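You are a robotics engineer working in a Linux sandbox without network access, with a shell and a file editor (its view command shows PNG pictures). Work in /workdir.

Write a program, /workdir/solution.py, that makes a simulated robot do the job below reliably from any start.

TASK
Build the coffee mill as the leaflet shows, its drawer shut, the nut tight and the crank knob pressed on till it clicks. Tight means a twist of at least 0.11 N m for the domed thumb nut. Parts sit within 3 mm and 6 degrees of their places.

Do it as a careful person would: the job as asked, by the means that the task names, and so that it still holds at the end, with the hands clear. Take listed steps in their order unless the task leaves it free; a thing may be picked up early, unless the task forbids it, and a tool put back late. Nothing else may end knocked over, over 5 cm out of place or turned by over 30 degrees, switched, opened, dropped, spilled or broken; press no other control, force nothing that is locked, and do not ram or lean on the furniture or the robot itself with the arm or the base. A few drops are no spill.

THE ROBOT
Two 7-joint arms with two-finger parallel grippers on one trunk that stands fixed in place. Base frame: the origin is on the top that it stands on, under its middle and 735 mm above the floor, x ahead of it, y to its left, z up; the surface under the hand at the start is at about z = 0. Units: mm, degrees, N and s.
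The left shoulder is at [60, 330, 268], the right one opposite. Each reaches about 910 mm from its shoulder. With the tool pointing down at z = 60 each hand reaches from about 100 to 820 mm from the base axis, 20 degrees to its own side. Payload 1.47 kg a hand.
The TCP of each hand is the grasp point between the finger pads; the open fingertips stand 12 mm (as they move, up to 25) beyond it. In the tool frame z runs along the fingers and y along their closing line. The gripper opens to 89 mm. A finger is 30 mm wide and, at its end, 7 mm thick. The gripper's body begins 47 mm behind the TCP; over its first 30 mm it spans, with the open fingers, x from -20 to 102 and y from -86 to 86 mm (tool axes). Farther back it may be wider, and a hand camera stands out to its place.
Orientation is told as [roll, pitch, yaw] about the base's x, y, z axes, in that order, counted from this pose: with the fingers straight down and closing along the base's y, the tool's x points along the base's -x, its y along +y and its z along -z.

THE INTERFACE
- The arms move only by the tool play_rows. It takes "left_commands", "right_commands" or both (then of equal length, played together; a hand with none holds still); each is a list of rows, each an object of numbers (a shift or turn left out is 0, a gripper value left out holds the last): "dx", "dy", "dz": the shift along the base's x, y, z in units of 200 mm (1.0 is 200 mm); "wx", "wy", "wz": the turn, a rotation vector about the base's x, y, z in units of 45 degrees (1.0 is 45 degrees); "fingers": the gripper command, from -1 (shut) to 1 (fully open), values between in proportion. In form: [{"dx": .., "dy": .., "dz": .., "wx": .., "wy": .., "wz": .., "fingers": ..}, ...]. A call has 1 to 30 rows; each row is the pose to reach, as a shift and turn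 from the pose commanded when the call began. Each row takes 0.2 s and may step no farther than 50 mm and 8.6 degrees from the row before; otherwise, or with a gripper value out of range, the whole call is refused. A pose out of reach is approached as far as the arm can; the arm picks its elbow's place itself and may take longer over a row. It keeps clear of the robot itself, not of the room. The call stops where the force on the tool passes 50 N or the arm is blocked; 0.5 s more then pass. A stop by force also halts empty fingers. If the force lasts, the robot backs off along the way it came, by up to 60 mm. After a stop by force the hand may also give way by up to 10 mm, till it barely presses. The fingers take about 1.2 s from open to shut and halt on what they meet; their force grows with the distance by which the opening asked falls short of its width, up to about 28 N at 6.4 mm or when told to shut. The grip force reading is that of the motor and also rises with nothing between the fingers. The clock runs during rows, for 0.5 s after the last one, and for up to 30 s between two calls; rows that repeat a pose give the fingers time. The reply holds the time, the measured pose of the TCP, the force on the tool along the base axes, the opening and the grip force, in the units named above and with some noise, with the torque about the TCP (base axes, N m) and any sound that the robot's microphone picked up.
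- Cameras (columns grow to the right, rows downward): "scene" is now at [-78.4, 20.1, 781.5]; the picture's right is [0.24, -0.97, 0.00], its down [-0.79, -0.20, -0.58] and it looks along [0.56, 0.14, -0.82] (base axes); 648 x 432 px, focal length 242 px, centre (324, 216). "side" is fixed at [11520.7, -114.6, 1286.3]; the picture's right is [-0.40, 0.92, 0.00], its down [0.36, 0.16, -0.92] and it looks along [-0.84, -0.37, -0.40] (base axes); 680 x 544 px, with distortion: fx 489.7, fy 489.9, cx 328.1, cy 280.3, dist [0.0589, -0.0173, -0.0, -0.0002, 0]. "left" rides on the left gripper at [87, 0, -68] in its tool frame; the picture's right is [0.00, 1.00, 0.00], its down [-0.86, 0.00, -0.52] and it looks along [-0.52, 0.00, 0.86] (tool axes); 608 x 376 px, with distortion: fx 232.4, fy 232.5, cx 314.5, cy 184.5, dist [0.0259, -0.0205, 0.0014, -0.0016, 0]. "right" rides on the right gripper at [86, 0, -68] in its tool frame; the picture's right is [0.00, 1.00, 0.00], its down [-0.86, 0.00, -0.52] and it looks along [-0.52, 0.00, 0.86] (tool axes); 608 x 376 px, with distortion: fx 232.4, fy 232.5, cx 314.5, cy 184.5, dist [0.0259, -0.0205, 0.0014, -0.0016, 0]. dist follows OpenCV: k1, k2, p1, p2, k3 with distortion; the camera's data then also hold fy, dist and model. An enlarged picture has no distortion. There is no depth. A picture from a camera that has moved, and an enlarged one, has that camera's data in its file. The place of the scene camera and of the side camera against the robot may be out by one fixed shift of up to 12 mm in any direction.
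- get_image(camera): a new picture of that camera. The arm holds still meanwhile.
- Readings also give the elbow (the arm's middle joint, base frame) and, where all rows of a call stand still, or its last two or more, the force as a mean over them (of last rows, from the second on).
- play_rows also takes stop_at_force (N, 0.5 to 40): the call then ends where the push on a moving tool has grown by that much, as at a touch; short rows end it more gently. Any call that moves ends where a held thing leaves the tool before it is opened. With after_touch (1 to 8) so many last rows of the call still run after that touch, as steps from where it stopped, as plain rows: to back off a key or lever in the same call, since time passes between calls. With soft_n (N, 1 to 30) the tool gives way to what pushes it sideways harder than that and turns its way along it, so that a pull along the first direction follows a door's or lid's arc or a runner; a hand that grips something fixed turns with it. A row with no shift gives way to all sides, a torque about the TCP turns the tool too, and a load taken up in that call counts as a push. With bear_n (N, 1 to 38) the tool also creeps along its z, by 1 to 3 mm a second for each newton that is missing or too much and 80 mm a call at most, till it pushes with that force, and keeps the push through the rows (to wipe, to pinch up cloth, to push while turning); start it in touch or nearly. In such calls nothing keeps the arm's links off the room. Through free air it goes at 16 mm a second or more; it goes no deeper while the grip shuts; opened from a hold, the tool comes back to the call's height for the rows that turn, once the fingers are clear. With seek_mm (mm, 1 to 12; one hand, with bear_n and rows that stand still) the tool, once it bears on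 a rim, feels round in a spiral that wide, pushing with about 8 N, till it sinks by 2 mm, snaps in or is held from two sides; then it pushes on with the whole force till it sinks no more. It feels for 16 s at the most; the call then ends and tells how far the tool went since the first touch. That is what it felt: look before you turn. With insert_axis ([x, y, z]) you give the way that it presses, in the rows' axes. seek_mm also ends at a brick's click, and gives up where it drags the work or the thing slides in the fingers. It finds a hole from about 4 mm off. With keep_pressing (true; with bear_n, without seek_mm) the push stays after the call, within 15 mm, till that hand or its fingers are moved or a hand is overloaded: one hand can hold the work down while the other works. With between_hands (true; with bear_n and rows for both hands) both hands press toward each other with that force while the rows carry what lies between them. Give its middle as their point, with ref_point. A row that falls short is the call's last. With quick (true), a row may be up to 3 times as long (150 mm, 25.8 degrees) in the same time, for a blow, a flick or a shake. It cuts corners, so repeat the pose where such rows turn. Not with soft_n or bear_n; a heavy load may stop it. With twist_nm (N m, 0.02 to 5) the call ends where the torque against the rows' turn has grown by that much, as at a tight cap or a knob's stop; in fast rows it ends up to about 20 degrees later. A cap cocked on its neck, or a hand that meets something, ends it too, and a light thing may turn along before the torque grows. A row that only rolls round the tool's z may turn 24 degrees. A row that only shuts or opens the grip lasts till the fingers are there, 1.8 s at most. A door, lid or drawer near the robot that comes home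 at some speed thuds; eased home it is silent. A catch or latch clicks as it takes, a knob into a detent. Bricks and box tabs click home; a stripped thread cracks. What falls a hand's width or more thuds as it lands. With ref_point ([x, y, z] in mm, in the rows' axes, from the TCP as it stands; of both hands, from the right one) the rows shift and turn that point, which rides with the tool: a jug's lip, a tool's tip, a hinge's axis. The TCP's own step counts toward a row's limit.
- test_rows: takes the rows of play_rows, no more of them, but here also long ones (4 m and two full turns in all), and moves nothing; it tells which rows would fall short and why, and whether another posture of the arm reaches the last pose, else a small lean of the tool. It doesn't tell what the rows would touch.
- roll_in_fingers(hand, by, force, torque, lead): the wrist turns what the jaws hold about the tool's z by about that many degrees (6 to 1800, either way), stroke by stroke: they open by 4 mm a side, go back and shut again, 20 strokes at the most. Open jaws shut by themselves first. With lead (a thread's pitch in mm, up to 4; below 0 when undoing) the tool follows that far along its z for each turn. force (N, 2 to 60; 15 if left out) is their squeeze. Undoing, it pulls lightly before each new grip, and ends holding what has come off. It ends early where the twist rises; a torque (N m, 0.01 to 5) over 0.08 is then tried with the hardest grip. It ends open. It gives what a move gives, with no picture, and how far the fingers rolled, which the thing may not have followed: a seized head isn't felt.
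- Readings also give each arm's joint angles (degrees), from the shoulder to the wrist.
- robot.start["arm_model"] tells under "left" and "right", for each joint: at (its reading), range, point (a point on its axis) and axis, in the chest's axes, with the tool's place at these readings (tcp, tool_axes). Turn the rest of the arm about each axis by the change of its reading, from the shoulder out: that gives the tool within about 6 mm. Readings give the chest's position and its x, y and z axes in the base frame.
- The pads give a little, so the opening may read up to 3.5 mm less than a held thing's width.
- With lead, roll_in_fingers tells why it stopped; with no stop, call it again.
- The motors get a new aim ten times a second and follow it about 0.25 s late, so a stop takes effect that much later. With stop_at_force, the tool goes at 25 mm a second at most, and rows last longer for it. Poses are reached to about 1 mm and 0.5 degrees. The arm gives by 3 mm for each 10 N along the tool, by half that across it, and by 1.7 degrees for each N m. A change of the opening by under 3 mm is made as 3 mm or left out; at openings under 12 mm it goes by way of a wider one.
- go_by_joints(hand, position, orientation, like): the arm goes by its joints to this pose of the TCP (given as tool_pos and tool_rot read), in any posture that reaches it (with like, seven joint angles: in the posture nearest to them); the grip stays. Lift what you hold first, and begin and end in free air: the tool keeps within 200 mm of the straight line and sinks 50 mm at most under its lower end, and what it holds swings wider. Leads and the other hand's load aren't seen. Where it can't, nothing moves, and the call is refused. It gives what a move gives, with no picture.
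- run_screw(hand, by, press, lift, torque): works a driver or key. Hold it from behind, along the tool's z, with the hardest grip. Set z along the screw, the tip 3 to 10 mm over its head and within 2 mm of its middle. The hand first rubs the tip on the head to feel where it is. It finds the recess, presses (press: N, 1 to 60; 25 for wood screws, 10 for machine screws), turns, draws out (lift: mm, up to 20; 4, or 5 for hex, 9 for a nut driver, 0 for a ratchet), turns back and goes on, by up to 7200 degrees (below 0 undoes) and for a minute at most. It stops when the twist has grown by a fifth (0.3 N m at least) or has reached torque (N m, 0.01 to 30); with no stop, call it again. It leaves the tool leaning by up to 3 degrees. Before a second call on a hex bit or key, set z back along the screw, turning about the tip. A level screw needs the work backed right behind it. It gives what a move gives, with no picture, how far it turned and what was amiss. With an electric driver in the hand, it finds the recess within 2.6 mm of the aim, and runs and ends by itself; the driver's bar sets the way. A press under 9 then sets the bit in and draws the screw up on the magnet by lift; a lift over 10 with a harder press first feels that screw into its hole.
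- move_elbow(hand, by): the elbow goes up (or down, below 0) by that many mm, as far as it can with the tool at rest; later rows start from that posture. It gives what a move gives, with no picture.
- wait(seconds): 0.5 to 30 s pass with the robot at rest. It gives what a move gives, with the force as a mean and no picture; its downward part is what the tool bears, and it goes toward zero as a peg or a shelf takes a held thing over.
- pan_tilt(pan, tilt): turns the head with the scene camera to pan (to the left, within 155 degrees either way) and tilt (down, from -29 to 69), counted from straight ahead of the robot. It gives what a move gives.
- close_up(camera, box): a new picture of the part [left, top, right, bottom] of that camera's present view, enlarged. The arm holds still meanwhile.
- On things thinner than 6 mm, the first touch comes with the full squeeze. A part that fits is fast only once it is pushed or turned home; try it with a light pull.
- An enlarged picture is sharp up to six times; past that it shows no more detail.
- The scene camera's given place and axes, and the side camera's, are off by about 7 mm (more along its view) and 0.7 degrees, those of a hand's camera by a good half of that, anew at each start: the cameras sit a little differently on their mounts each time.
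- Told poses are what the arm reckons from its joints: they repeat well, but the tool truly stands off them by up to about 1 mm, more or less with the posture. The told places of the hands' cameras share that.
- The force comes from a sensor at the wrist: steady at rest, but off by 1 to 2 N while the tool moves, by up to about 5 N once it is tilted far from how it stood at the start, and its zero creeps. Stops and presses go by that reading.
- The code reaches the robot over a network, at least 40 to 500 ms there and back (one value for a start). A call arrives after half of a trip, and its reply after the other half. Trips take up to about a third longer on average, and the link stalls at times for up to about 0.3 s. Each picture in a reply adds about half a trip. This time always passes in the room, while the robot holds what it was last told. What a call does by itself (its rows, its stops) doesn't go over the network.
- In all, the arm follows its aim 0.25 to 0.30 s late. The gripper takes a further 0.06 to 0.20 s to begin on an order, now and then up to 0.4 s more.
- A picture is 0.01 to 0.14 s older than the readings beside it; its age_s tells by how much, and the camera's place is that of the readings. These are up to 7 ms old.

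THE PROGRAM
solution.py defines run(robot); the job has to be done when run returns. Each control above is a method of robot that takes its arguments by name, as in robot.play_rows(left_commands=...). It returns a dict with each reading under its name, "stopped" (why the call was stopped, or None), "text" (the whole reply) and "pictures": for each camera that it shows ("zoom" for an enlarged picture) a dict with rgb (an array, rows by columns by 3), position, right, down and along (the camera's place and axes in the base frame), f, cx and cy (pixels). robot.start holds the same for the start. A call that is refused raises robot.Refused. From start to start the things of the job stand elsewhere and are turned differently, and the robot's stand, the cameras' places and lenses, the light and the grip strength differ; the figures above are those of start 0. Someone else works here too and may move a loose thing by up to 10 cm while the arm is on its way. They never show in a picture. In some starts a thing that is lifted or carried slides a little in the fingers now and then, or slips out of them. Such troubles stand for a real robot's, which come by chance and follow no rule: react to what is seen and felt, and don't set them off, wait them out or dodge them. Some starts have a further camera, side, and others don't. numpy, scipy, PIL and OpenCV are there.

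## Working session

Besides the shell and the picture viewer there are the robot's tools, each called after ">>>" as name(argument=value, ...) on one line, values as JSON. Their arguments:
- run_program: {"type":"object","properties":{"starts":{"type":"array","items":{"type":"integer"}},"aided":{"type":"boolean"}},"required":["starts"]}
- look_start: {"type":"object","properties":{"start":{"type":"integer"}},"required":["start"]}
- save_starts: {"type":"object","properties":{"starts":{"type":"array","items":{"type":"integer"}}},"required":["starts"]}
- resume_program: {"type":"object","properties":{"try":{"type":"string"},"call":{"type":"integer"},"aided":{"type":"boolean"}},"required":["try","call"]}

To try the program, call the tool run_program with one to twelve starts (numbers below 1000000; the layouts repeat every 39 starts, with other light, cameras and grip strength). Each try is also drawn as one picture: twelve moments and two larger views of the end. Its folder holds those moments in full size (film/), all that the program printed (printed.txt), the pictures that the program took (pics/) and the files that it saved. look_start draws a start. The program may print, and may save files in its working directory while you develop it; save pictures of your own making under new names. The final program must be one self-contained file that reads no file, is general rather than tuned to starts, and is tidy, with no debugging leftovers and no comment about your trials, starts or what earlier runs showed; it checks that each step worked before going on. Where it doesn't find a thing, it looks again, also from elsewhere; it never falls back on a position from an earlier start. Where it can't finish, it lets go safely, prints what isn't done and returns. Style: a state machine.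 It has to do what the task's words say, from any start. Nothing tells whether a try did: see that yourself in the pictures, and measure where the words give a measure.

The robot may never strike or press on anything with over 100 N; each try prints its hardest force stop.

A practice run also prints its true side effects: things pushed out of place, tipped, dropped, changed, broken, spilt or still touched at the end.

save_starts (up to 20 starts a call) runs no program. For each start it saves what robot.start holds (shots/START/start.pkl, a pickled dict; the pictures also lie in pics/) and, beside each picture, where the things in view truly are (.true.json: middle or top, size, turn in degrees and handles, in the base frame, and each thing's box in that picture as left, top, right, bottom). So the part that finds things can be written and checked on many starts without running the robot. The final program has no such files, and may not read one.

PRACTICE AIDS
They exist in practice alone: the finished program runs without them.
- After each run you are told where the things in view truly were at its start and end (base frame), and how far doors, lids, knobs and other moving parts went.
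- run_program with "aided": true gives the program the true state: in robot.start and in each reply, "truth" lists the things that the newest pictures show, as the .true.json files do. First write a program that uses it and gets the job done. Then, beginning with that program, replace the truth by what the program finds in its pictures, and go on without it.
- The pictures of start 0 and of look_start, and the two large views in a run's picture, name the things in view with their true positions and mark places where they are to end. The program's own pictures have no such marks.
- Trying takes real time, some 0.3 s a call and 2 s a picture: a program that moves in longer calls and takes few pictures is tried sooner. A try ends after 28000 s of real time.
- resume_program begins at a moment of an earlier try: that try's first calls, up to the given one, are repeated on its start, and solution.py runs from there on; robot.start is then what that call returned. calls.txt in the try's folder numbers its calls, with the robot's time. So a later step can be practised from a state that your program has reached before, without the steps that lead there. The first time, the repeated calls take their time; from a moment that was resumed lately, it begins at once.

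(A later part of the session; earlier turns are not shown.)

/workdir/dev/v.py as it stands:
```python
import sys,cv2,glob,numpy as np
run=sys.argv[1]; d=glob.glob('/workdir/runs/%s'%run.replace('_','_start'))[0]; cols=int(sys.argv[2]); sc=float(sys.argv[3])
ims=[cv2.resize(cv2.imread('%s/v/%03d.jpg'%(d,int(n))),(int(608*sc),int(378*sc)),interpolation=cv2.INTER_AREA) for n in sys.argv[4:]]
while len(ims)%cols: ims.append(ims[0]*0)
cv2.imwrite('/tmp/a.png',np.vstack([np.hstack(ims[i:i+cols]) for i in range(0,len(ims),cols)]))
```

```bash
cd /workdir; grep -v '^    ' runs/031_start1/log.txt | grep -v '^CHOOSE\|^PLAN\|^RECOVER' | cut -c1-170 | head -220
```

```text
FIND_BOARD None call 0 t0 real 0 cpu 1
FIND_CASE None call 6 t10 real 17 cpu 3
  P2 case case 0.96 [556.5 153.6 9.0] y179.8 t0.0  | err [1.5 0.9 0.0] true y180.0 t0 0.5s
SURVEY None call 12 t19 real 30 cpu 4
  survey drawer [565 283] spindle [716 108] cone [859 109] ring burr [756 168] hopper [406 126] lid [242 97] setting ring [245 350] crank [379 245] nut [342 362] knob [27
  plan drawer final tilt -30>-30 lift 55 w 59 69 [] at [575 286 57] to [557 237 69]
PICK drawer call 21 t34 real 85 cpu 25
  P6 loose drawer 0.63 [596.6 292.0 9.2] y106.5 t0.2  | err [1.9 0.3 0.0] true y106.0 t0 0.5s
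ALIGN drawer call 30 t74 real 125 cpu 26
  P7 load drawer 0.57 [670.7 265.8 141.4] y179.7 t2.1 moved [0.4 0.2 0.4] [0.1 -2.1 -0.1] | err [0.4 0.8 0.9] true y180.0 t0 0.9s
  P8 case case 0.73 [555.1 154.1 9.0] y179.8 t0.0  | err [0.1 1.4 0.1] true y180.0 t0 0.4s
INSERT drawer call 39 t86 real 146 cpu 28
CHECK drawer call 53 t111 real 184 cpu 28
  P9 case case 0.91 [556.2 152.4 9.1] y179.5 t0.0  | err [1.2 -0.3 0.1] true y180.0 t0 0.5s
  P10 seated drawer 0.27 [556.8 208.2 18.9] y179.7 t0.3  | err [1.5 -53.0 0.6] true y180.0 t3 0.4s
  P11 case case 0.85 [555.3 153.3 9.1] y179.8 t0.1  | err [0.3 0.6 0.1] true y180.0 t0 0.4s
  P12 seated drawer 0.60 [557.5 261.4 18.6] y178.7 t1.6  | err [1.7 0.9 1.3] true y180.0 t3 0.4s
## Done: put in the drawer
SHUT drawer call 64 t123 real 205 cpu 30
  P13 case case 0.95 [556.1 153.2 9.1] y179.6 t0.0  | err [1.0 0.4 0.1] true y180.0 t0 0.4s
  P14 seated drawer 0.78 [556.0 261.3 19.2] y179.5 t3.6  | err [0.9 1.7 3.0] true y180.0 t3 0.4s
SHUT drawer call 78 t152 real 238 cpu 31
  P15 case case 0.96 [555.5 153.4 9.1] y179.6 t0.0  | err [0.4 0.7 0.1] true y180.0 t0 0.4s
  P16 seated drawer 0.82 [555.8 206.4 20.3] y179.8 t0.4  | err [0.6 1.3 1.2] true y180.0 t0 0.4s
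## Done: shut the drawer
  plan spindle final tilt -0>-0 lift 0.0 w 10 30 [] at [716 108 121] to [555 153 181]
PICK spindle call 84 t155 real 252 cpu 38
  P17 loose spindle 0.83 [716.1 108.7 27.0] y177.2 t0.1  | err [1.0 0.7 0.5] true y180.0 t0 0.4s
ALIGN spindle call 93 t180 real 277 cpu 38
  P18 load spindle 0.83 [517.8 166.1 175.6] y179.4 t0.5 moved [-0.5 -0.0 -0.3] [-0.0 0.4 -0.0] | err [0.5 0.3 0.1] true y-178.0 t0 0.9s
  P19 case case 0.99 [556.6 153.0 9.2] y179.6 t0.0  | err [1.6 0.2 0.2] true y180.0 t0 0.4s
INSERT spindle call 99 t188 real 291 cpu 40
CHECK spindle call 104 t199 real 307 cpu 40
  P20 case case 0.98 [556.0 153.7 9.2] y179.7 t0.0  | err [0.9 0.9 0.2] true y180.0 t0 0.4s
  P21 seated spindle 0.88 [556.5 152.0 86.7] y180.0 t1.2  | err [0.2 -0.9 0.2] true y-178.0 t0 0.4s
## Done: set in the spindle
  plan cone final tilt -30>-30 lift 13 w 21.5 41.5 [] at [850 115 46] to [553 164 140]
PICK cone call 111 t203 real 322 cpu 46
  P22 loose cone 0.76 [857.8 110.1 9.1] y-0.2 t0.0  | err [0.8 1.1 -0.4] true y45.0 t0 0.4s
ALIGN cone call 120 t228 real 346 cpu 46
  P23 load cone 0.98 [553.6 169.6 244.1] y-45.1 t1.2 moved [-0.3 -0.2 0.0] [0.3 1.1 -0.3] | err [0.5 0.8 -1.4] true y0.0 t0 0.9s
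  P24 case case 0.99 [556.6 153.6 9.2] y179.8 t0.1  | err [1.5 0.8 0.2] true y180.0 t0 0.4s
  P25 spindle spindle 0.89 [556.9 153.1 87.2] y179.7 t0.3  | err [0.7 1.1 0.7] true y-178.0 t0 0.4s
INSERT cone call 128 t239 real 367 cpu 49
CHECK cone call 134 t256 real 396 cpu 49
  P26 case case 0.93 [556.1 153.9 9.2] y179.7 t0.1  | err [1.0 1.1 0.2] true y180.0 t0 0.4s
  P27 seated cone 1.00 [557.0 154.7 91.6] y-45.6 t0.5  | err [0.9 2.8 1.1] true y3.0 t0 0.4s
## Done: put on the cone burr
  plan ring burr final tilt -20>-20 lift 14 w 40 60 [] at [748 177 50] to [550 165 142]
PICK ring burr call 141 t263 real 418 cpu 59
  P28 loose ring burr 0.90 [755.7 169.1 9.3] y-0.3 t0.1  | err [0.8 1.0 0.3] true y-135.0 t0 0.4s
ALIGN ring burr call 150 t292 real 447 cpu 59
  P29 load ring burr 0.87 [531.0 208.1 214.5] y-15.4 t0.7 moved [0.2 -0.1 -0.2] [0.0 0.7 0.0] | err [0.9 1.2 0.5] true y-150.0 t0 1.0s
  P30 case case 0.99 [556.5 153.5 9.3] y179.9 t0.1  | err [1.4 0.7 0.3] true y180.0 t0 0.5s
INSERT ring burr call 156 t301 real 464 cpu 61
CHECK ring burr call 164 t317 real 491 cpu 61
  P31 case case 0.93 [556.4 153.5 9.3] y179.8 t0.1  | err [1.3 0.7 0.3] true y180.0 t0 0.5s
  P32 seated ring burr 0.97 [556.8 152.6 87.1] y-15.6 t0.3  | err [0.8 0.5 0.1] true y-150.0 t0 0.4s
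## Done: put on the ring burr
  plan hopper final tilt -20>-20 lift 0.0 w 5.5 25.5 [] at [363 142 67] to [583 190 166]
PICK hopper call 172 t324 real 507 cpu 64
  P33 loose hopper 0.99 [406.2 124.2 9.2] y-2.3 t0.2  | err [1.2 -0.7 0.2] true y20.0 t0 0.5s
ALIGN hopper call 182 t346 real 529 cpu 65
  P34 load hopper 0.94 [483.5 162.0 219.8] y-107.0 t2.7 moved [-0.0 -0.9 -0.1] [-3.0 0.5 1.1] | err [0.0 0.9 0.8] true y-84.0 t3 1.2s
  P35 case case 0.95 [556.9 153.3 9.3] y179.8 t0.1  | err [1.8 0.5 0.3] true y180.0 t0 0.5s
INSERT hopper call 189 t359 real 553 cpu 67
CHECK hopper call 194 t372 real 572 cpu 67
  P36 case case 0.93 [556.1 154.1 9.3] y179.7 t0.1  | err [1.0 1.3 0.3] true y180.0 t0 0.4s
  P37 seated hopper 0.78 [556.4 154.5 107.4] y-105.7 t0.5  | err [0.3 1.3 0.4] true y-83.0 t0 0.5s
## Done: put on the hopper
  plan lid final tilt 10>10 lift 0.0 w 26.2 46.2 [] at [244 95 50] to [559 153 187]
PICK lid call 200 t377 real 583 cpu 69
  P38 loose lid 0.95 [241.5 96.9 9.1] y-1.0 t0.0  | err [0.5 -0.1 0.1] true y117.0 t0 0.5s
ALIGN lid call 210 t398 real 601 cpu 70
  P39 load lid 0.94 [479.6 178.4 216.8] y29.8 t0.9 moved [-0.4 -0.2 -1.1] [0.0 0.8 0.0] | err [1.4 0.5 1.8] true y148.0 t0 1.1s
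  P40 case case 0.87 [556.7 153.0 9.3] y-180.0 t0.1  | err [1.6 0.2 0.3] true y180.0 t0 0.5s
  P41 spindle spindle 0.87 [557.1 152.2 87.3] y-176.9 t0.2  | err [0.9 0.2 0.8] true y-177.0 t0 0.5s
INSERT lid call 218 t409 real 623 cpu 73
CHECK lid call 223 t422 real 646 cpu 73
  P42 case case 0.94 [556.3 154.0 9.3] y179.8 t0.1  | err [1.2 1.3 0.3] true y180.0 t0 0.4s
  P43 seated lid 0.89 [555.7 153.1 145.4] y28.5 t0.4  | err [0.7 0.1 0.4] true y147.0 t0 0.4s
## Done: put on the lid
  plan setting ring final tilt -30>-30 lift 0.0 w 34 54 [] at [245 349 38] to [555 155 199]
PICK setting ring call 229 t426 real 657 cpu 74
  P44 loose setting ring 1.00 [244.9 347.8 9.1] y-2.3 t0.0  | err [0.9 -0.2 0.2] true y177.0 t0 0.4s
ALIGN setting ring call 238 t446 real 675 cpu 75
  P45 load setting ring 0.88 [541.3 190.9 216.6] y179.8 t0.1 moved [-0.4 -0.0 -0.8] [-0.0 -0.2 -0.0] | err [0.3 0.9 0.7] true y8.0 t1 0.9s
  P46 case case 0.88 [556.8 153.7 9.3] y179.8 t0.1  | err [1.7 1.0 0.3] true y180.0 t0 0.4s
  P47 spindle spindle 0.88 [556.6 153.6 87.3] y179.8 t0.3  | err [0.5 1.4 0.8] true y-177.0 t0 0.4s
INSERT setting ring call 246 t460 real 697 cpu 77
CHECK setting ring call 251 t470 real 712 cpu 77
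  P48 case case 0.96 [556.2 154.3 9.3] y179.8 t0.1  | err [1.1 1.6 0.3] true y180.0 t0 0.4s
  P49 seated setting ring 0.79 [556.6 151.5 168.9] y179.9 t0.7  | err [0.6 -0.5 0.0] true y8.0 t0 0.4s
## Done: put on the setting ring
  plan crank final tilt 0>-0 lift 0.0 w 11.4 31.4 [] at [377 245 36] to [516 154 205]
PICK crank call 256 t474 real 722 cpu 79
  P50 loose crank 0.90 [412.5 230.4 9.0] y158.6 t0.0  | err [0.6 0.4 -4.5] true y158.0 t5 0.4s
ALIGN crank call 265 t493 real 738 cpu 79
  P51 load crank 0.99 [514.0 157.0 215.2] y179.9 t2.6 moved [-0.9 -0.3 -1.1] [0.0 -2.7 -0.0] | err [-1.0 0.1 -3.6] true y-180.0 t5 0.9s
  P52 case case 0.85 [556.4 153.0 9.3] y180.0 t0.1  | err [1.3 0.2 0.3] true y180.0 t0 0.4s
  P53 spindle spindle 0.88 [556.7 152.4 87.3] y-178.4 t0.1  | err [0.6 0.4 0.8] true y-177.0 t0 0.5s
INSERT crank call 275 t506 real 759 cpu 81
CHECK crank call 281 t519 real 787 cpu 82
  P54 case case 0.95 [556.6 154.5 9.3] y179.8 t0.1  | err [1.5 1.7 0.3] true y180.0 t0 0.4s
  P55 seated crank 0.52 [553.5 157.7 188.4] y179.3 t7.2  | err [-0.8 4.7 15.6] true y-179.0 t10 0.4s
## CHECK: the crank has not gone home
  plan crank final tilt 1>-0 lift 0.0 w 22.0 42.0 [] at [554 154 215] to [556 154 206]
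PICK crank call 286 t521 real 794 cpu 83
  P56 loose crank 0.71 [558.8 152.7 188.4] y-177.5 t7.2  | err [4.7 -2.5 15.6] true y-179.0 t10 0.5s
## PICK: the fingers closed to 5.4 mm on the crank
LOCATE crank call 296 t542 real 821 cpu 83
  P57 candidates crank 0.61 [593 396 11] t90 0.60 [560 396 11] t90 0.60 [428 396 11] t90 0.59 [410 390 20] t90 true [517.0, 140.0, 187.0] 9
  P58 loose crank 0.40 [551.2 385.5 11.0] y-2.4 t90.0  | err [73.3 256.4 -176.0] true y-163.0 t9 0.4s
  P59 loose crank 0.40 [529.6 381.8 11.0] y2.6 t90.0  | err [50.6 256.0 -176.0] true y-163.0 t9 0.4s
  P60 loose crank 0.38 [391.9 381.7 11.0] y2.5 t90.0  | err [-87.1 255.9 -176.0] true y-163.0 t9 0.4s
  P61 loose crank 0.36 [373.8 381.6 20.0] y-3.5 t90.0  | err [-104.0 251.7 -167.0] true y-163.0 t9 0.4s
  P62 candidates crank 0.68 [623 398 11] t90 0.68 [620 392 11] t90 0.67 [677 398 11] t90 0.67 [614 389 20] t90 true [517.0, 140.0, 187.0] 9
  P63 loose crank 0.38 [588.0 385.6 11.0] y0.4 t90.0  | err [109.4 258.4 -176.0] true y-163.0 t9 0.5s
  P64 loose crank 0.42 [653.7 384.8 11.0] y178.7 t90.0  | err [98.4 258.2 -176.0] true y-163.0 t9 0.4s
  P65 loose crank 0.41 [640.1 384.8 11.0] y1.1 t90.0  | err [161.4 258.0 -176.0] true y-163.0 t9 0.5s
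  P66 loose crank 0.40 [650.7 382.2 20.0] y179.9 t90.0  | err [95.2 254.8 -167.0] true y-163.0 t9 0.5s
  P67 candidates crank 0.71 [166 -47 20] t90 0.69 [181 -53 20] t90 0.68 [166 -47 20] t90 0.67 [160 -53 11] t90 true [517.0, 140.0, 187.0] 9
  P68 loose crank 0.71 [169.4 -87.1 -7.8] y88.8 t74.8  | err [-358.8 -188.6 -189.0] true y-163.0 t9 0.5s
  P69 loose crank 0.72 [162.7 -87.6 -3.4] y86.9 t103.0  | err [-340.1 -190.0 -185.1] true y-163.0 t9 0.5s
  P70 loose crank 0.63 [171.0 -5.8 -3.3] y-91.3 t75.4  | err [-359.0 -184.2 -189.9] true y-163.0 t9 0.5s
  P71 loose crank 0.63 [168.0 -91.2 -13.7] y89.4 t75.0  | err [-360.7 -192.7 -196.4] true y-163.0 t9 0.5s
## PLAN: no grasp was found for the crank
LOCATE crank call 329 t590 real 946 cpu 132
  P72 candidates crank 0.81 [163 -107 20] t90 0.80 [163 46 20] t90 0.80 [163 -110 20] t90 0.72 [160 61 11] t90 true [517.0, 140.0, 187.0] 9
  P73 loose crank 0.81 [174.9 -144.3 20.0] y89.8 t90.1  | err [-354.5 -245.8 -167.0] true y-163.0 t9 0.5s
  P74 loose crank 0.80 [174.9 83.8 20.0] y-90.1 t90.0  | err [-354.7 -94.7 -167.0] true y-163.0 t9 0.5s
  P75 loose crank 0.80 [175.2 -74.1 20.0] y-90.3 t90.1  | err [-354.5 -252.6 -167.0] true y-163.0 t9 0.5s
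  P76 loose crank 0.80 [175.2 95.9 11.0] y-90.1 t90.1  | err [-354.4 -82.6 -176.0] true y-163.0 t9 0.5s
  plan crank aside tilt -50>10 lift 0.0 w 7.0 27.0 [] at [141 -66 35] to [412 148 52]
PICK crank call 340 t623 real 988 cpu 148
   REFUSED go_by_joints it found no way there; nothing moved
## PICK: go_by_joints was refused: it found no way there; nothing moved
  plan crank aside tilt -50>10 lift 0.0 w 7.0 27.0 [] at [141 -66 35] to [412 148 52]
PICK crank call 342 t648 real 996 cpu 151
   REFUSED go_by_joints it found no way there; nothing moved
## PICK: go_by_joints was refused: it found no way there; nothing moved
  plan crank aside tilt -50>10 lift 0.0 w 7.0 27.0 [] at [141 -66 35] to [412 148 52]
PICK crank call 344 t652 real 1003 cpu 154
   REFUSED go_by_joints it found no way there; nothing moved
## PICK: go_by_joints was refused: it found no way there; nothing moved
  plan crank aside tilt -50>10 lift 0.0 w 7.0 27.0 [] at [141 -66 35] to [412 148 52]
PICK crank call 346 t656 real 1010 cpu 157
   REFUSED go_by_joints it found no way there; nothing moved
## PICK: go_by_joints was refused: it found no way there; nothing moved
  plan crank aside tilt -50>10 lift 0.0 w 7.0 27.0 [] at [141 -66 35] to [412 148 52]
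PICK crank call 348 t661 real 1017 cpu 160
   REFUSED go_by_joints it found no way there; nothing moved
## PICK: go_by_joints was refused: it found no way there; nothing moved
  plan crank aside tilt -50>10 lift 0.0 w 7.0 27.0 [] at [141 -66 35] to [412 148 52]
PICK crank call 350 t665 real 1024 cpu 163
   REFUSED go_by_joints it found no way there; nothing moved
## PICK: go_by_joints was refused: it found no way there; nothing moved
FINISH crank call 352 t669 real 1028 cpu 163
## Not done: put on the crank; put on the nut; tighten the nut; put on the knob; click the knob home; turn the crank as the leaflet shows; see that the drawer is still sh
END t672 real 1031 cpu 163
```

```bash
cd /workdir; sed -n '/^PICK crank call 256/,/^LOCATE crank call 296/p' runs/031_start1/log.txt | cut -c1-200; echo; sed -n '/^PICK cone/,$p' runs/031_start5/log.txt | cut -c1-200 | head -90
```

```text
PICK crank call 256 t474 real 722 cpu 79
    257 l play1 t480 [556.6 227.9 296.8] [0 -40 -90] F [-0.3 -0.1 -0.4] g 31.6 
    258 l go_b t482 [377.5 245.0 100.7] [-0 0 158] F [-0.3 0.0 -0.6] g 31.6 
  P50 loose crank 0.90 [412.5 230.4 9.0] y158.6 t0.0  | err [0.6 0.4 -4.5] true y158.0 t5 0.4s
    261 l play1 t486 [375.0 245.0 100.9] [-0 0 158] F [-0.8 0.0 -0.4] g 31.6 
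    262 l play14f t489 [375.6 244.7 36.1] [-0 0 158] F [-0.3 0.0 -0.3] g 31.6 
    263 l play5 t491 [374.8 244.7 36.1] [-0 0 158] F [-0.4 -0.1 -0.6] g 31.6 
    264 l play1 t492 [374.8 244.7 36.1] [-0 0 159] F [-0.7 -0.1 -0.4] g 12.9 
    265 l play1 t493 [374.8 244.9 56.0] [-0 0 159] F [-0.5 0.0 -1.0] g 12.9 
ALIGN crank call 265 t493 real 738 cpu 79
    266 l go_b t496 [416.3 219.6 135.9] [-0 -0 165] F [-0.5 0.1 -1.1] g 12.9 
    267 l go_b t497 [460.5 180.3 215.9] [-0 0 174] F [-0.4 -0.1 -1.3] g 12.9 
    268 l play2 t498 [475.2 156.8 243.3] [0 0 180] F [-0.4 0.0 -0.9] g 12.9 
  P51 load crank 0.99 [514.0 157.0 215.2] y179.9 t2.6 moved [-0.9 -0.3 -1.1] [0.0 -2.7 -0.0] | err [-1.0 0.1 -3.6] true y-180.0 t5 0.9s
  P52 case case 0.85 [556.4 153.0 9.3] y180.0 t0.1  | err [1.3 0.2 0.3] true y180.0 t0 0.4s
  P53 spindle spindle 0.88 [556.7 152.4 87.3] y-178.4 t0.1  | err [0.6 0.4 0.8] true y-177.0 t0 0.5s
    275 l play2 t506 [516.1 151.3 242.0] [0 3 -178] F [-1.0 0.5 -1.0] g 12.9 
INSERT crank call 275 t506 real 759 cpu 81
    276 l play3f t509 [516.0 151.3 227.1] [0 3 -178] F [-0.4 0.1 -1.2] g 12.9 
    277 l play5 t510 [516.1 150.1 227.5] [0 3 -178] F [-0.4 0.1 -1.2] g 12.9 
    278 l play13f t514 [517.0 150.8 202.3] [0 3 -178] F [-0.8 0.2 2.2] g 12.9 
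    279 l play8 t516 [516.9 151.9 202.2] [0 3 -180] F [-0.7 0.1 2.0] g 12.9 
    280 l play1 t518 [516.7 152.0 200.7] [0 3 -180] F [-0.4 0.3 -0.5] g 31.3 
    281 l play3 t519 [513.3 152.0 264.8] [0 3 -180] F [-0.7 0.4 -0.5] g 31.3 
CHECK crank call 281 t519 real 787 cpu 82
    282 l go_b t521 [517.3 227.8 313.9] [0 -40 -90] F [-0.3 -0.1 -0.6] g 31.3 
  P54 case case 0.95 [556.6 154.5 9.3] y179.8 t0.1  | err [1.5 1.7 0.3] true y180.0 t0 0.4s
  P55 seated crank 0.52 [553.5 157.7 188.4] y179.3 t7.2  | err [-0.8 4.7 15.6] true y-179.0 t10 0.4s
## CHECK: the crank has not gone home
RECOVER crank call 286 t521 real 794 cpu 82
CHOOSE crank call 286 t521 real 794 cpu 82
PLAN crank call 286 t521 real 794 cpu 82
  plan crank final tilt 1>-0 lift 0.0 w 22.0 42.0 [] at [554 154 215] to [556 154 206]
PICK crank call 286 t521 real 794 cpu 83
    287 l play1 t527 [517.3 227.7 313.5] [0 -40 -90] F [-0.4 0.1 -0.6] g 42.2 
    288 l go_b t529 [555.5 146.6 280.0] [-7 -1 179] F [-0.6 0.0 -0.7] g 42.2 
  P56 loose crank 0.71 [558.8 152.7 188.4] y-177.5 t7.2  | err [4.7 -2.5 15.6] true y-179.0 t10 0.5s
    291 l play1 t532 [561.6 140.9 280.5] [-7 -1 -178] F [-0.6 0.1 -0.6] g 42.2 
    292 l play14f t536 [559.7 149.9 215.4] [-7 -1 -178] F [-0.4 0.0 -0.5] g 42.2 
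    293 l play5 t538 [559.4 149.1 215.8] [-7 -1 -178] F [-0.5 0.1 -0.6] g 42.2 
    294 l play1 t539 [559.5 149.0 216.2] [-7 -1 -178] F [-0.3 -0.2 0.5] g 5.4 
## PICK: the fingers closed to 5.4 mm on the crank
RECOVER crank call 294 t539 real 813 cpu 83
    295 l play1 t541 [559.4 148.8 215.2] [-7 -1 -178] F [-0.5 0.0 -0.3] g 16.0 
    296 l play3 t542 [560.7 141.4 279.7] [-7 -1 -178] F [-0.3 0.5 -0.5] g 16.0 
CHOOSE crank call 296 t542 real 821 cpu 83
PLAN crank call 296 t542 real 821 cpu 83
LOCATE crank call 296 t542 real 821 cpu 83

PICK cone call 118 t227 real 371 cpu 57
    119 r play1 t249 [546.3 -226.0 256.0] [0 -40 90] F [0.5 -1.3 -0.2] g 40.7 
    120 r go_b t253 [339.3 -161.6 173.0] [-22 33 -90] F [0.4 -1.1 0.1] g 40.7 
    121 r go_b t255 [291.4 -161.5 93.1] [-0 40 -45] F [0.6 -0.7 0.3] g 40.7 
  P22 loose cone 0.92 [250.8 -123.9 9.1] y-0.5 t0.1  | err [-0.2 0.1 -0.4] true y64.0 t0 0.4s
    124 r play1 t259 [289.5 -163.8 93.2] [-0 40 -46] F [0.2 -0.6 0.2] g 40.7 
    125 r play14f t262 [260.4 -133.5 43.6] [-0 40 -46] F [0.5 -0.7 0.2] g 40.7 
    126 r play5 t264 [260.7 -133.6 43.7] [-0 40 -46] F [0.5 -0.8 0.2] g 40.7 
    127 r play1 t266 [260.6 -133.6 43.6] [-0 40 -46] F [0.5 -0.6 0.2] g 22.0 
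    128 r play1 t267 [260.1 -133.7 63.8] [-0 40 -46] F [0.5 -0.4 -0.2] g 22.0 
ALIGN cone call 128 t267 real 411 cpu 58
   REFUSED go_by_joints it found no way there; nothing moved
## ALIGN: go_by_joints was refused: it found no way there; nothing moved
RECOVER cone call 129 t267 real 413 cpu 58
ALIGN cone call 129 t267 real 413 cpu 58
   REFUSED go_by_joints it found no way there; nothing moved
## ALIGN: go_by_joints was refused: it found no way there; nothing moved
RECOVER cone call 130 t267 real 415 cpu 59
ALIGN cone call 130 t267 real 415 cpu 59
   REFUSED go_by_joints it found no way there; nothing moved
## ALIGN: go_by_joints was refused: it found no way there; nothing moved
RECOVER cone call 131 t267 real 417 cpu 59
ALIGN cone call 131 t267 real 417 cpu 59
   REFUSED go_by_joints it found no way there; nothing moved
## ALIGN: go_by_joints was refused: it found no way there; nothing moved
RECOVER cone call 132 t267 real 420 cpu 60
ALIGN cone call 132 t267 real 420 cpu 60
   REFUSED go_by_joints it found no way there; nothing moved
## ALIGN: go_by_joints was refused: it found no way there; nothing moved
RECOVER cone call 133 t267 real 422 cpu 61
ALIGN cone call 133 t267 real 422 cpu 61
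   REFUSED go_by_joints it found no way there; nothing moved
## ALIGN: go_by_joints was refused: it found no way there; nothing moved
RECOVER cone call 134 t267 real 424 cpu 61
ALIGN cone call 134 t267 real 424 cpu 61
   REFUSED go_by_joints it found no way there; nothing moved
## ALIGN: go_by_joints was refused: it found no way there; nothing moved
RECOVER cone call 135 t267 real 426 cpu 62
ALIGN cone call 135 t267 real 426 cpu 62
   REFUSED go_by_joints it found no way there; nothing moved
## ALIGN: go_by_joints was refused: it found no way there; nothing moved
RECOVER cone call 136 t267 real 429 cpu 62
ALIGN cone call 136 t267 real 429 cpu 62
   REFUSED go_by_joints it found no way there; nothing moved
## ALIGN: go_by_joints was refused: it found no way there; nothing moved
FINISH cone call 137 t267 real 431 cpu 63
SET_ASIDE cone call 137 t267 real 431 cpu 63
    138 r play2 t276 [294.9 -98.2 73.5] [-0 40 -46] F [0.5 -0.7 -0.3] g 22.0 
  P23 load cone 0.99 [285.1 -88.6 39.0] y-0.4 t0.2 moved [-0.1 -0.1 -0.4] [0.0 0.3 0.0] | err [0.1 0.4 0.5] true y64.0 t0 0.9s
    141 r play1 t280 [294.3 -98.1 58.1] [0 40 -45] F [0.3 -0.8 -0.4] g 22.0 
    142 r play11f t283 [294.6 -97.9 43.6] [0 40 -45] F [0.3 -0.7 0.4] g 22.0 TOUCH
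    143 r play1 t284 [294.5 -97.9 43.5] [0 40 -45] F [0.4 -0.6 0.2] g 40.7 
    144 r play3 t286 [323.8 -128.6 94.1] [0 40 -45] F [0.5 -0.6 0.2] g 40.7 
    145 r go_b t290 [360.1 -440.0 418.3] [0 0 160] F [-0.4 -0.3 -0.1] g 40.7 
## Not done: put on the cone burr; put on the ring burr; put on the hopper; put on the lid; put on the setting ring; put on the crank; put on the nut; tighten the nut; put on the knob; click the knob 
END t290 real 454 cpu 64
```

```bash
cd /workdir; python3 dev/v.py 031_1 2 1 50 51 55 56
```

```text
(no output)
```

View /tmp/a.png

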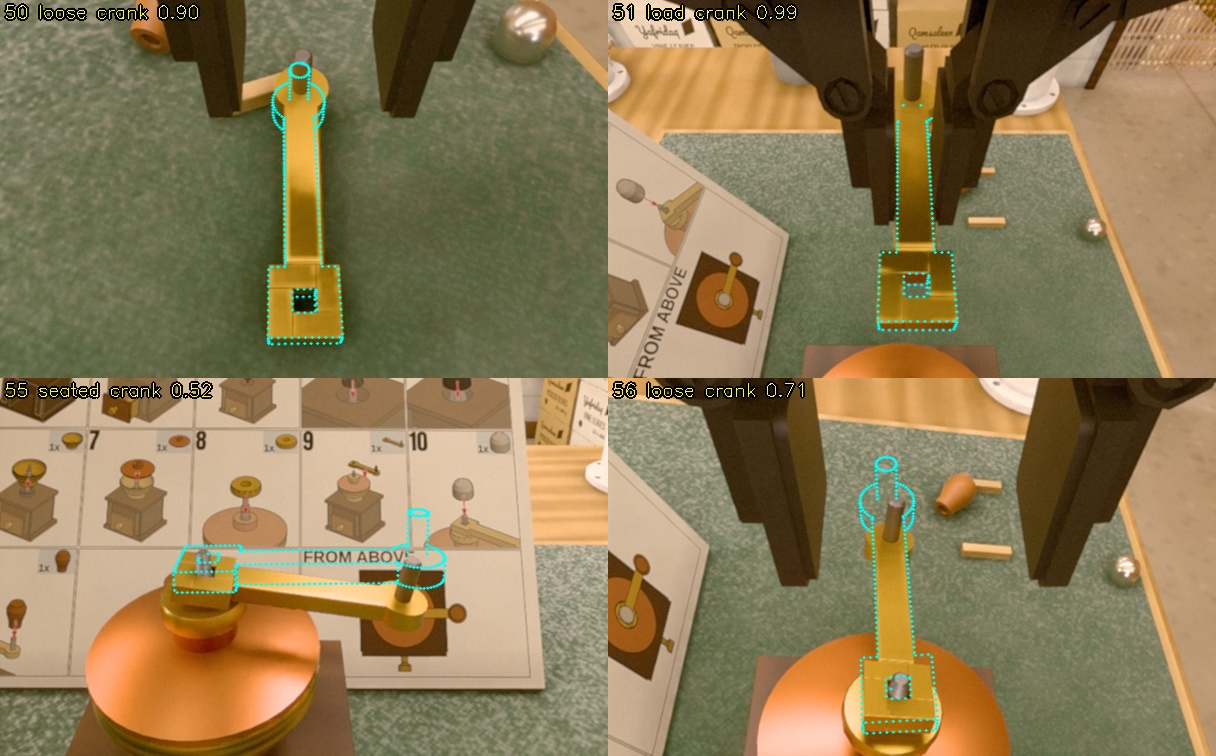

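```bash
cd /workdir; sed -n '/^PICK drawer call 21/,/^LOCATE drawer call 60/p' runs/031_start0/log.txt | grep -v '^  P' | cut -c1-330; python3 dev/v.py 031_0 2 1 8 9 13 18
```

```text
PICK drawer call 21 t38 real 86 cpu 25
    22 l play1 t62 [231.8 268.0 335.0] [0 20 150] F [0.3 0.2 0.1] g 78.8 
    23 l go_b t65 [565.5 354.8 120.7] [0 0 -180] F [0.1 0.1 -0.1] g 78.8 
    26 l play1 t69 [562.9 354.4 121.1] [0 0 -180] F [0.0 0.0 0.0] g 78.8 
    27 l play14f t73 [562.6 354.4 55.8] [0 0 -180] F [-0.1 0.2 -0.1] g 78.8 
    28 l play5 t74 [562.7 354.5 56.1] [0 0 -180] F [0.0 0.1 -0.1] g 78.8 
    29 l play1 t77 [562.7 354.5 56.1] [0 0 -180] F [-0.6 0.0 0.5] g 58.9 
    30 l play1 t78 [562.7 354.4 75.7] [0 0 -180] F [0.1 0.0 -0.6] g 58.9 
ALIGN drawer call 30 t78 real 126 cpu 26
    31 l go_b t80 [535.3 290.9 156.5] [-0 0 152] F [0.1 0.3 -0.1] g 24.2 stopped (left hand): the held thing left the tool; the commanded pose is now the measured one
## ALIGN: the drawer slipped out of the fingers
RECOVER drawer call 31 t80 real 130 cpu 26
    32 l play1 t83 [535.2 290.8 156.3] [-0 0 152] F [0.1 0.2 -0.1] g 78.4 
LOCATE drawer call 32 t83 real 133 cpu 26
    33 l go_b t85 [456.2 291.1 326.3] [0 20 180] F [0.1 0.3 0.4] g 78.4 
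PLAN drawer call 43 t85 real 174 cpu 41
  plan drawer aside tilt 0>-0 lift 0.0 w 59 69 [] at [534 290 37] to [740 229 37]
PICK drawer call 43 t85 real 177 cpu 43
    44 l play1 t113 [456.3 290.9 325.9] [0 20 -180] F [0.4 0.1 0.3] g 68.2 
    45 l go_b t115 [533.8 290.2 102.1] [0 -0 150] F [0.1 -0.1 0.0] g 68.2 
    48 l play1 t118 [536.4 287.5 102.1] [-0 -5 150] F [0.1 -0.3 -0.1] g 68.2 
    49 l play14f t122 [531.1 290.4 37.1] [-0 -5 150] F [0.2 -0.1 -0.1] g 68.2 
    50 l play5 t124 [531.4 290.4 36.3] [-0 -5 150] F [0.2 -0.1 -0.1] g 68.2 
    51 l play1 t126 [531.4 290.3 36.5] [-0 -5 150] F [0.7 -0.2 0.0] g 59.3 
    52 l play2 t128 [531.7 290.2 67.0] [0 -5 150] F [0.1 -0.1 -0.7] g 59.3 
SET_ASIDE drawer call 52 t128 real 199 cpu 43
    53 l go_b t130 [624.6 269.3 127.2] [-1 -3 161] F [0.2 -0.4 -0.8] g 59.3 
    54 l go_b t132 [740.7 228.9 67.6] [-0 0 180] F [0.4 -0.1 -0.4] g 59.3 
    57 l play2 t136 [740.2 229.0 62.5] [-0 -8 180] F [0.0 -0.1 -0.6] g 59.3 
    58 l play11f t139 [740.6 229.0 41.2] [-0 -8 180] F [0.1 -0.2 -0.5] g 59.3 
    59 l play1 t141 [740.8 229.0 41.5] [-0 -8 180] F [-0.2 -0.1 0.1] g 69.0 
    60 l play3 t142 [741.9 228.9 55.2] [0 -8 180] F [0.1 -0.1 0.0] g 69.0  left hand out of reach, approached as far as the arm can: row 1 (row 1: the arm is stretched; short by 8.0 mm and 0.0 degrees)
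## SET_ASIDE: a pose was out of reach
RECOVER drawer call 60 t142 real 223 cpu 44
CHOOSE drawer call 60 t142 real 223 cpu 44
PLAN drawer call 60 t142 real 223 cpu 44
LOCATE drawer call 60 t142 real 223 cpu 44
```

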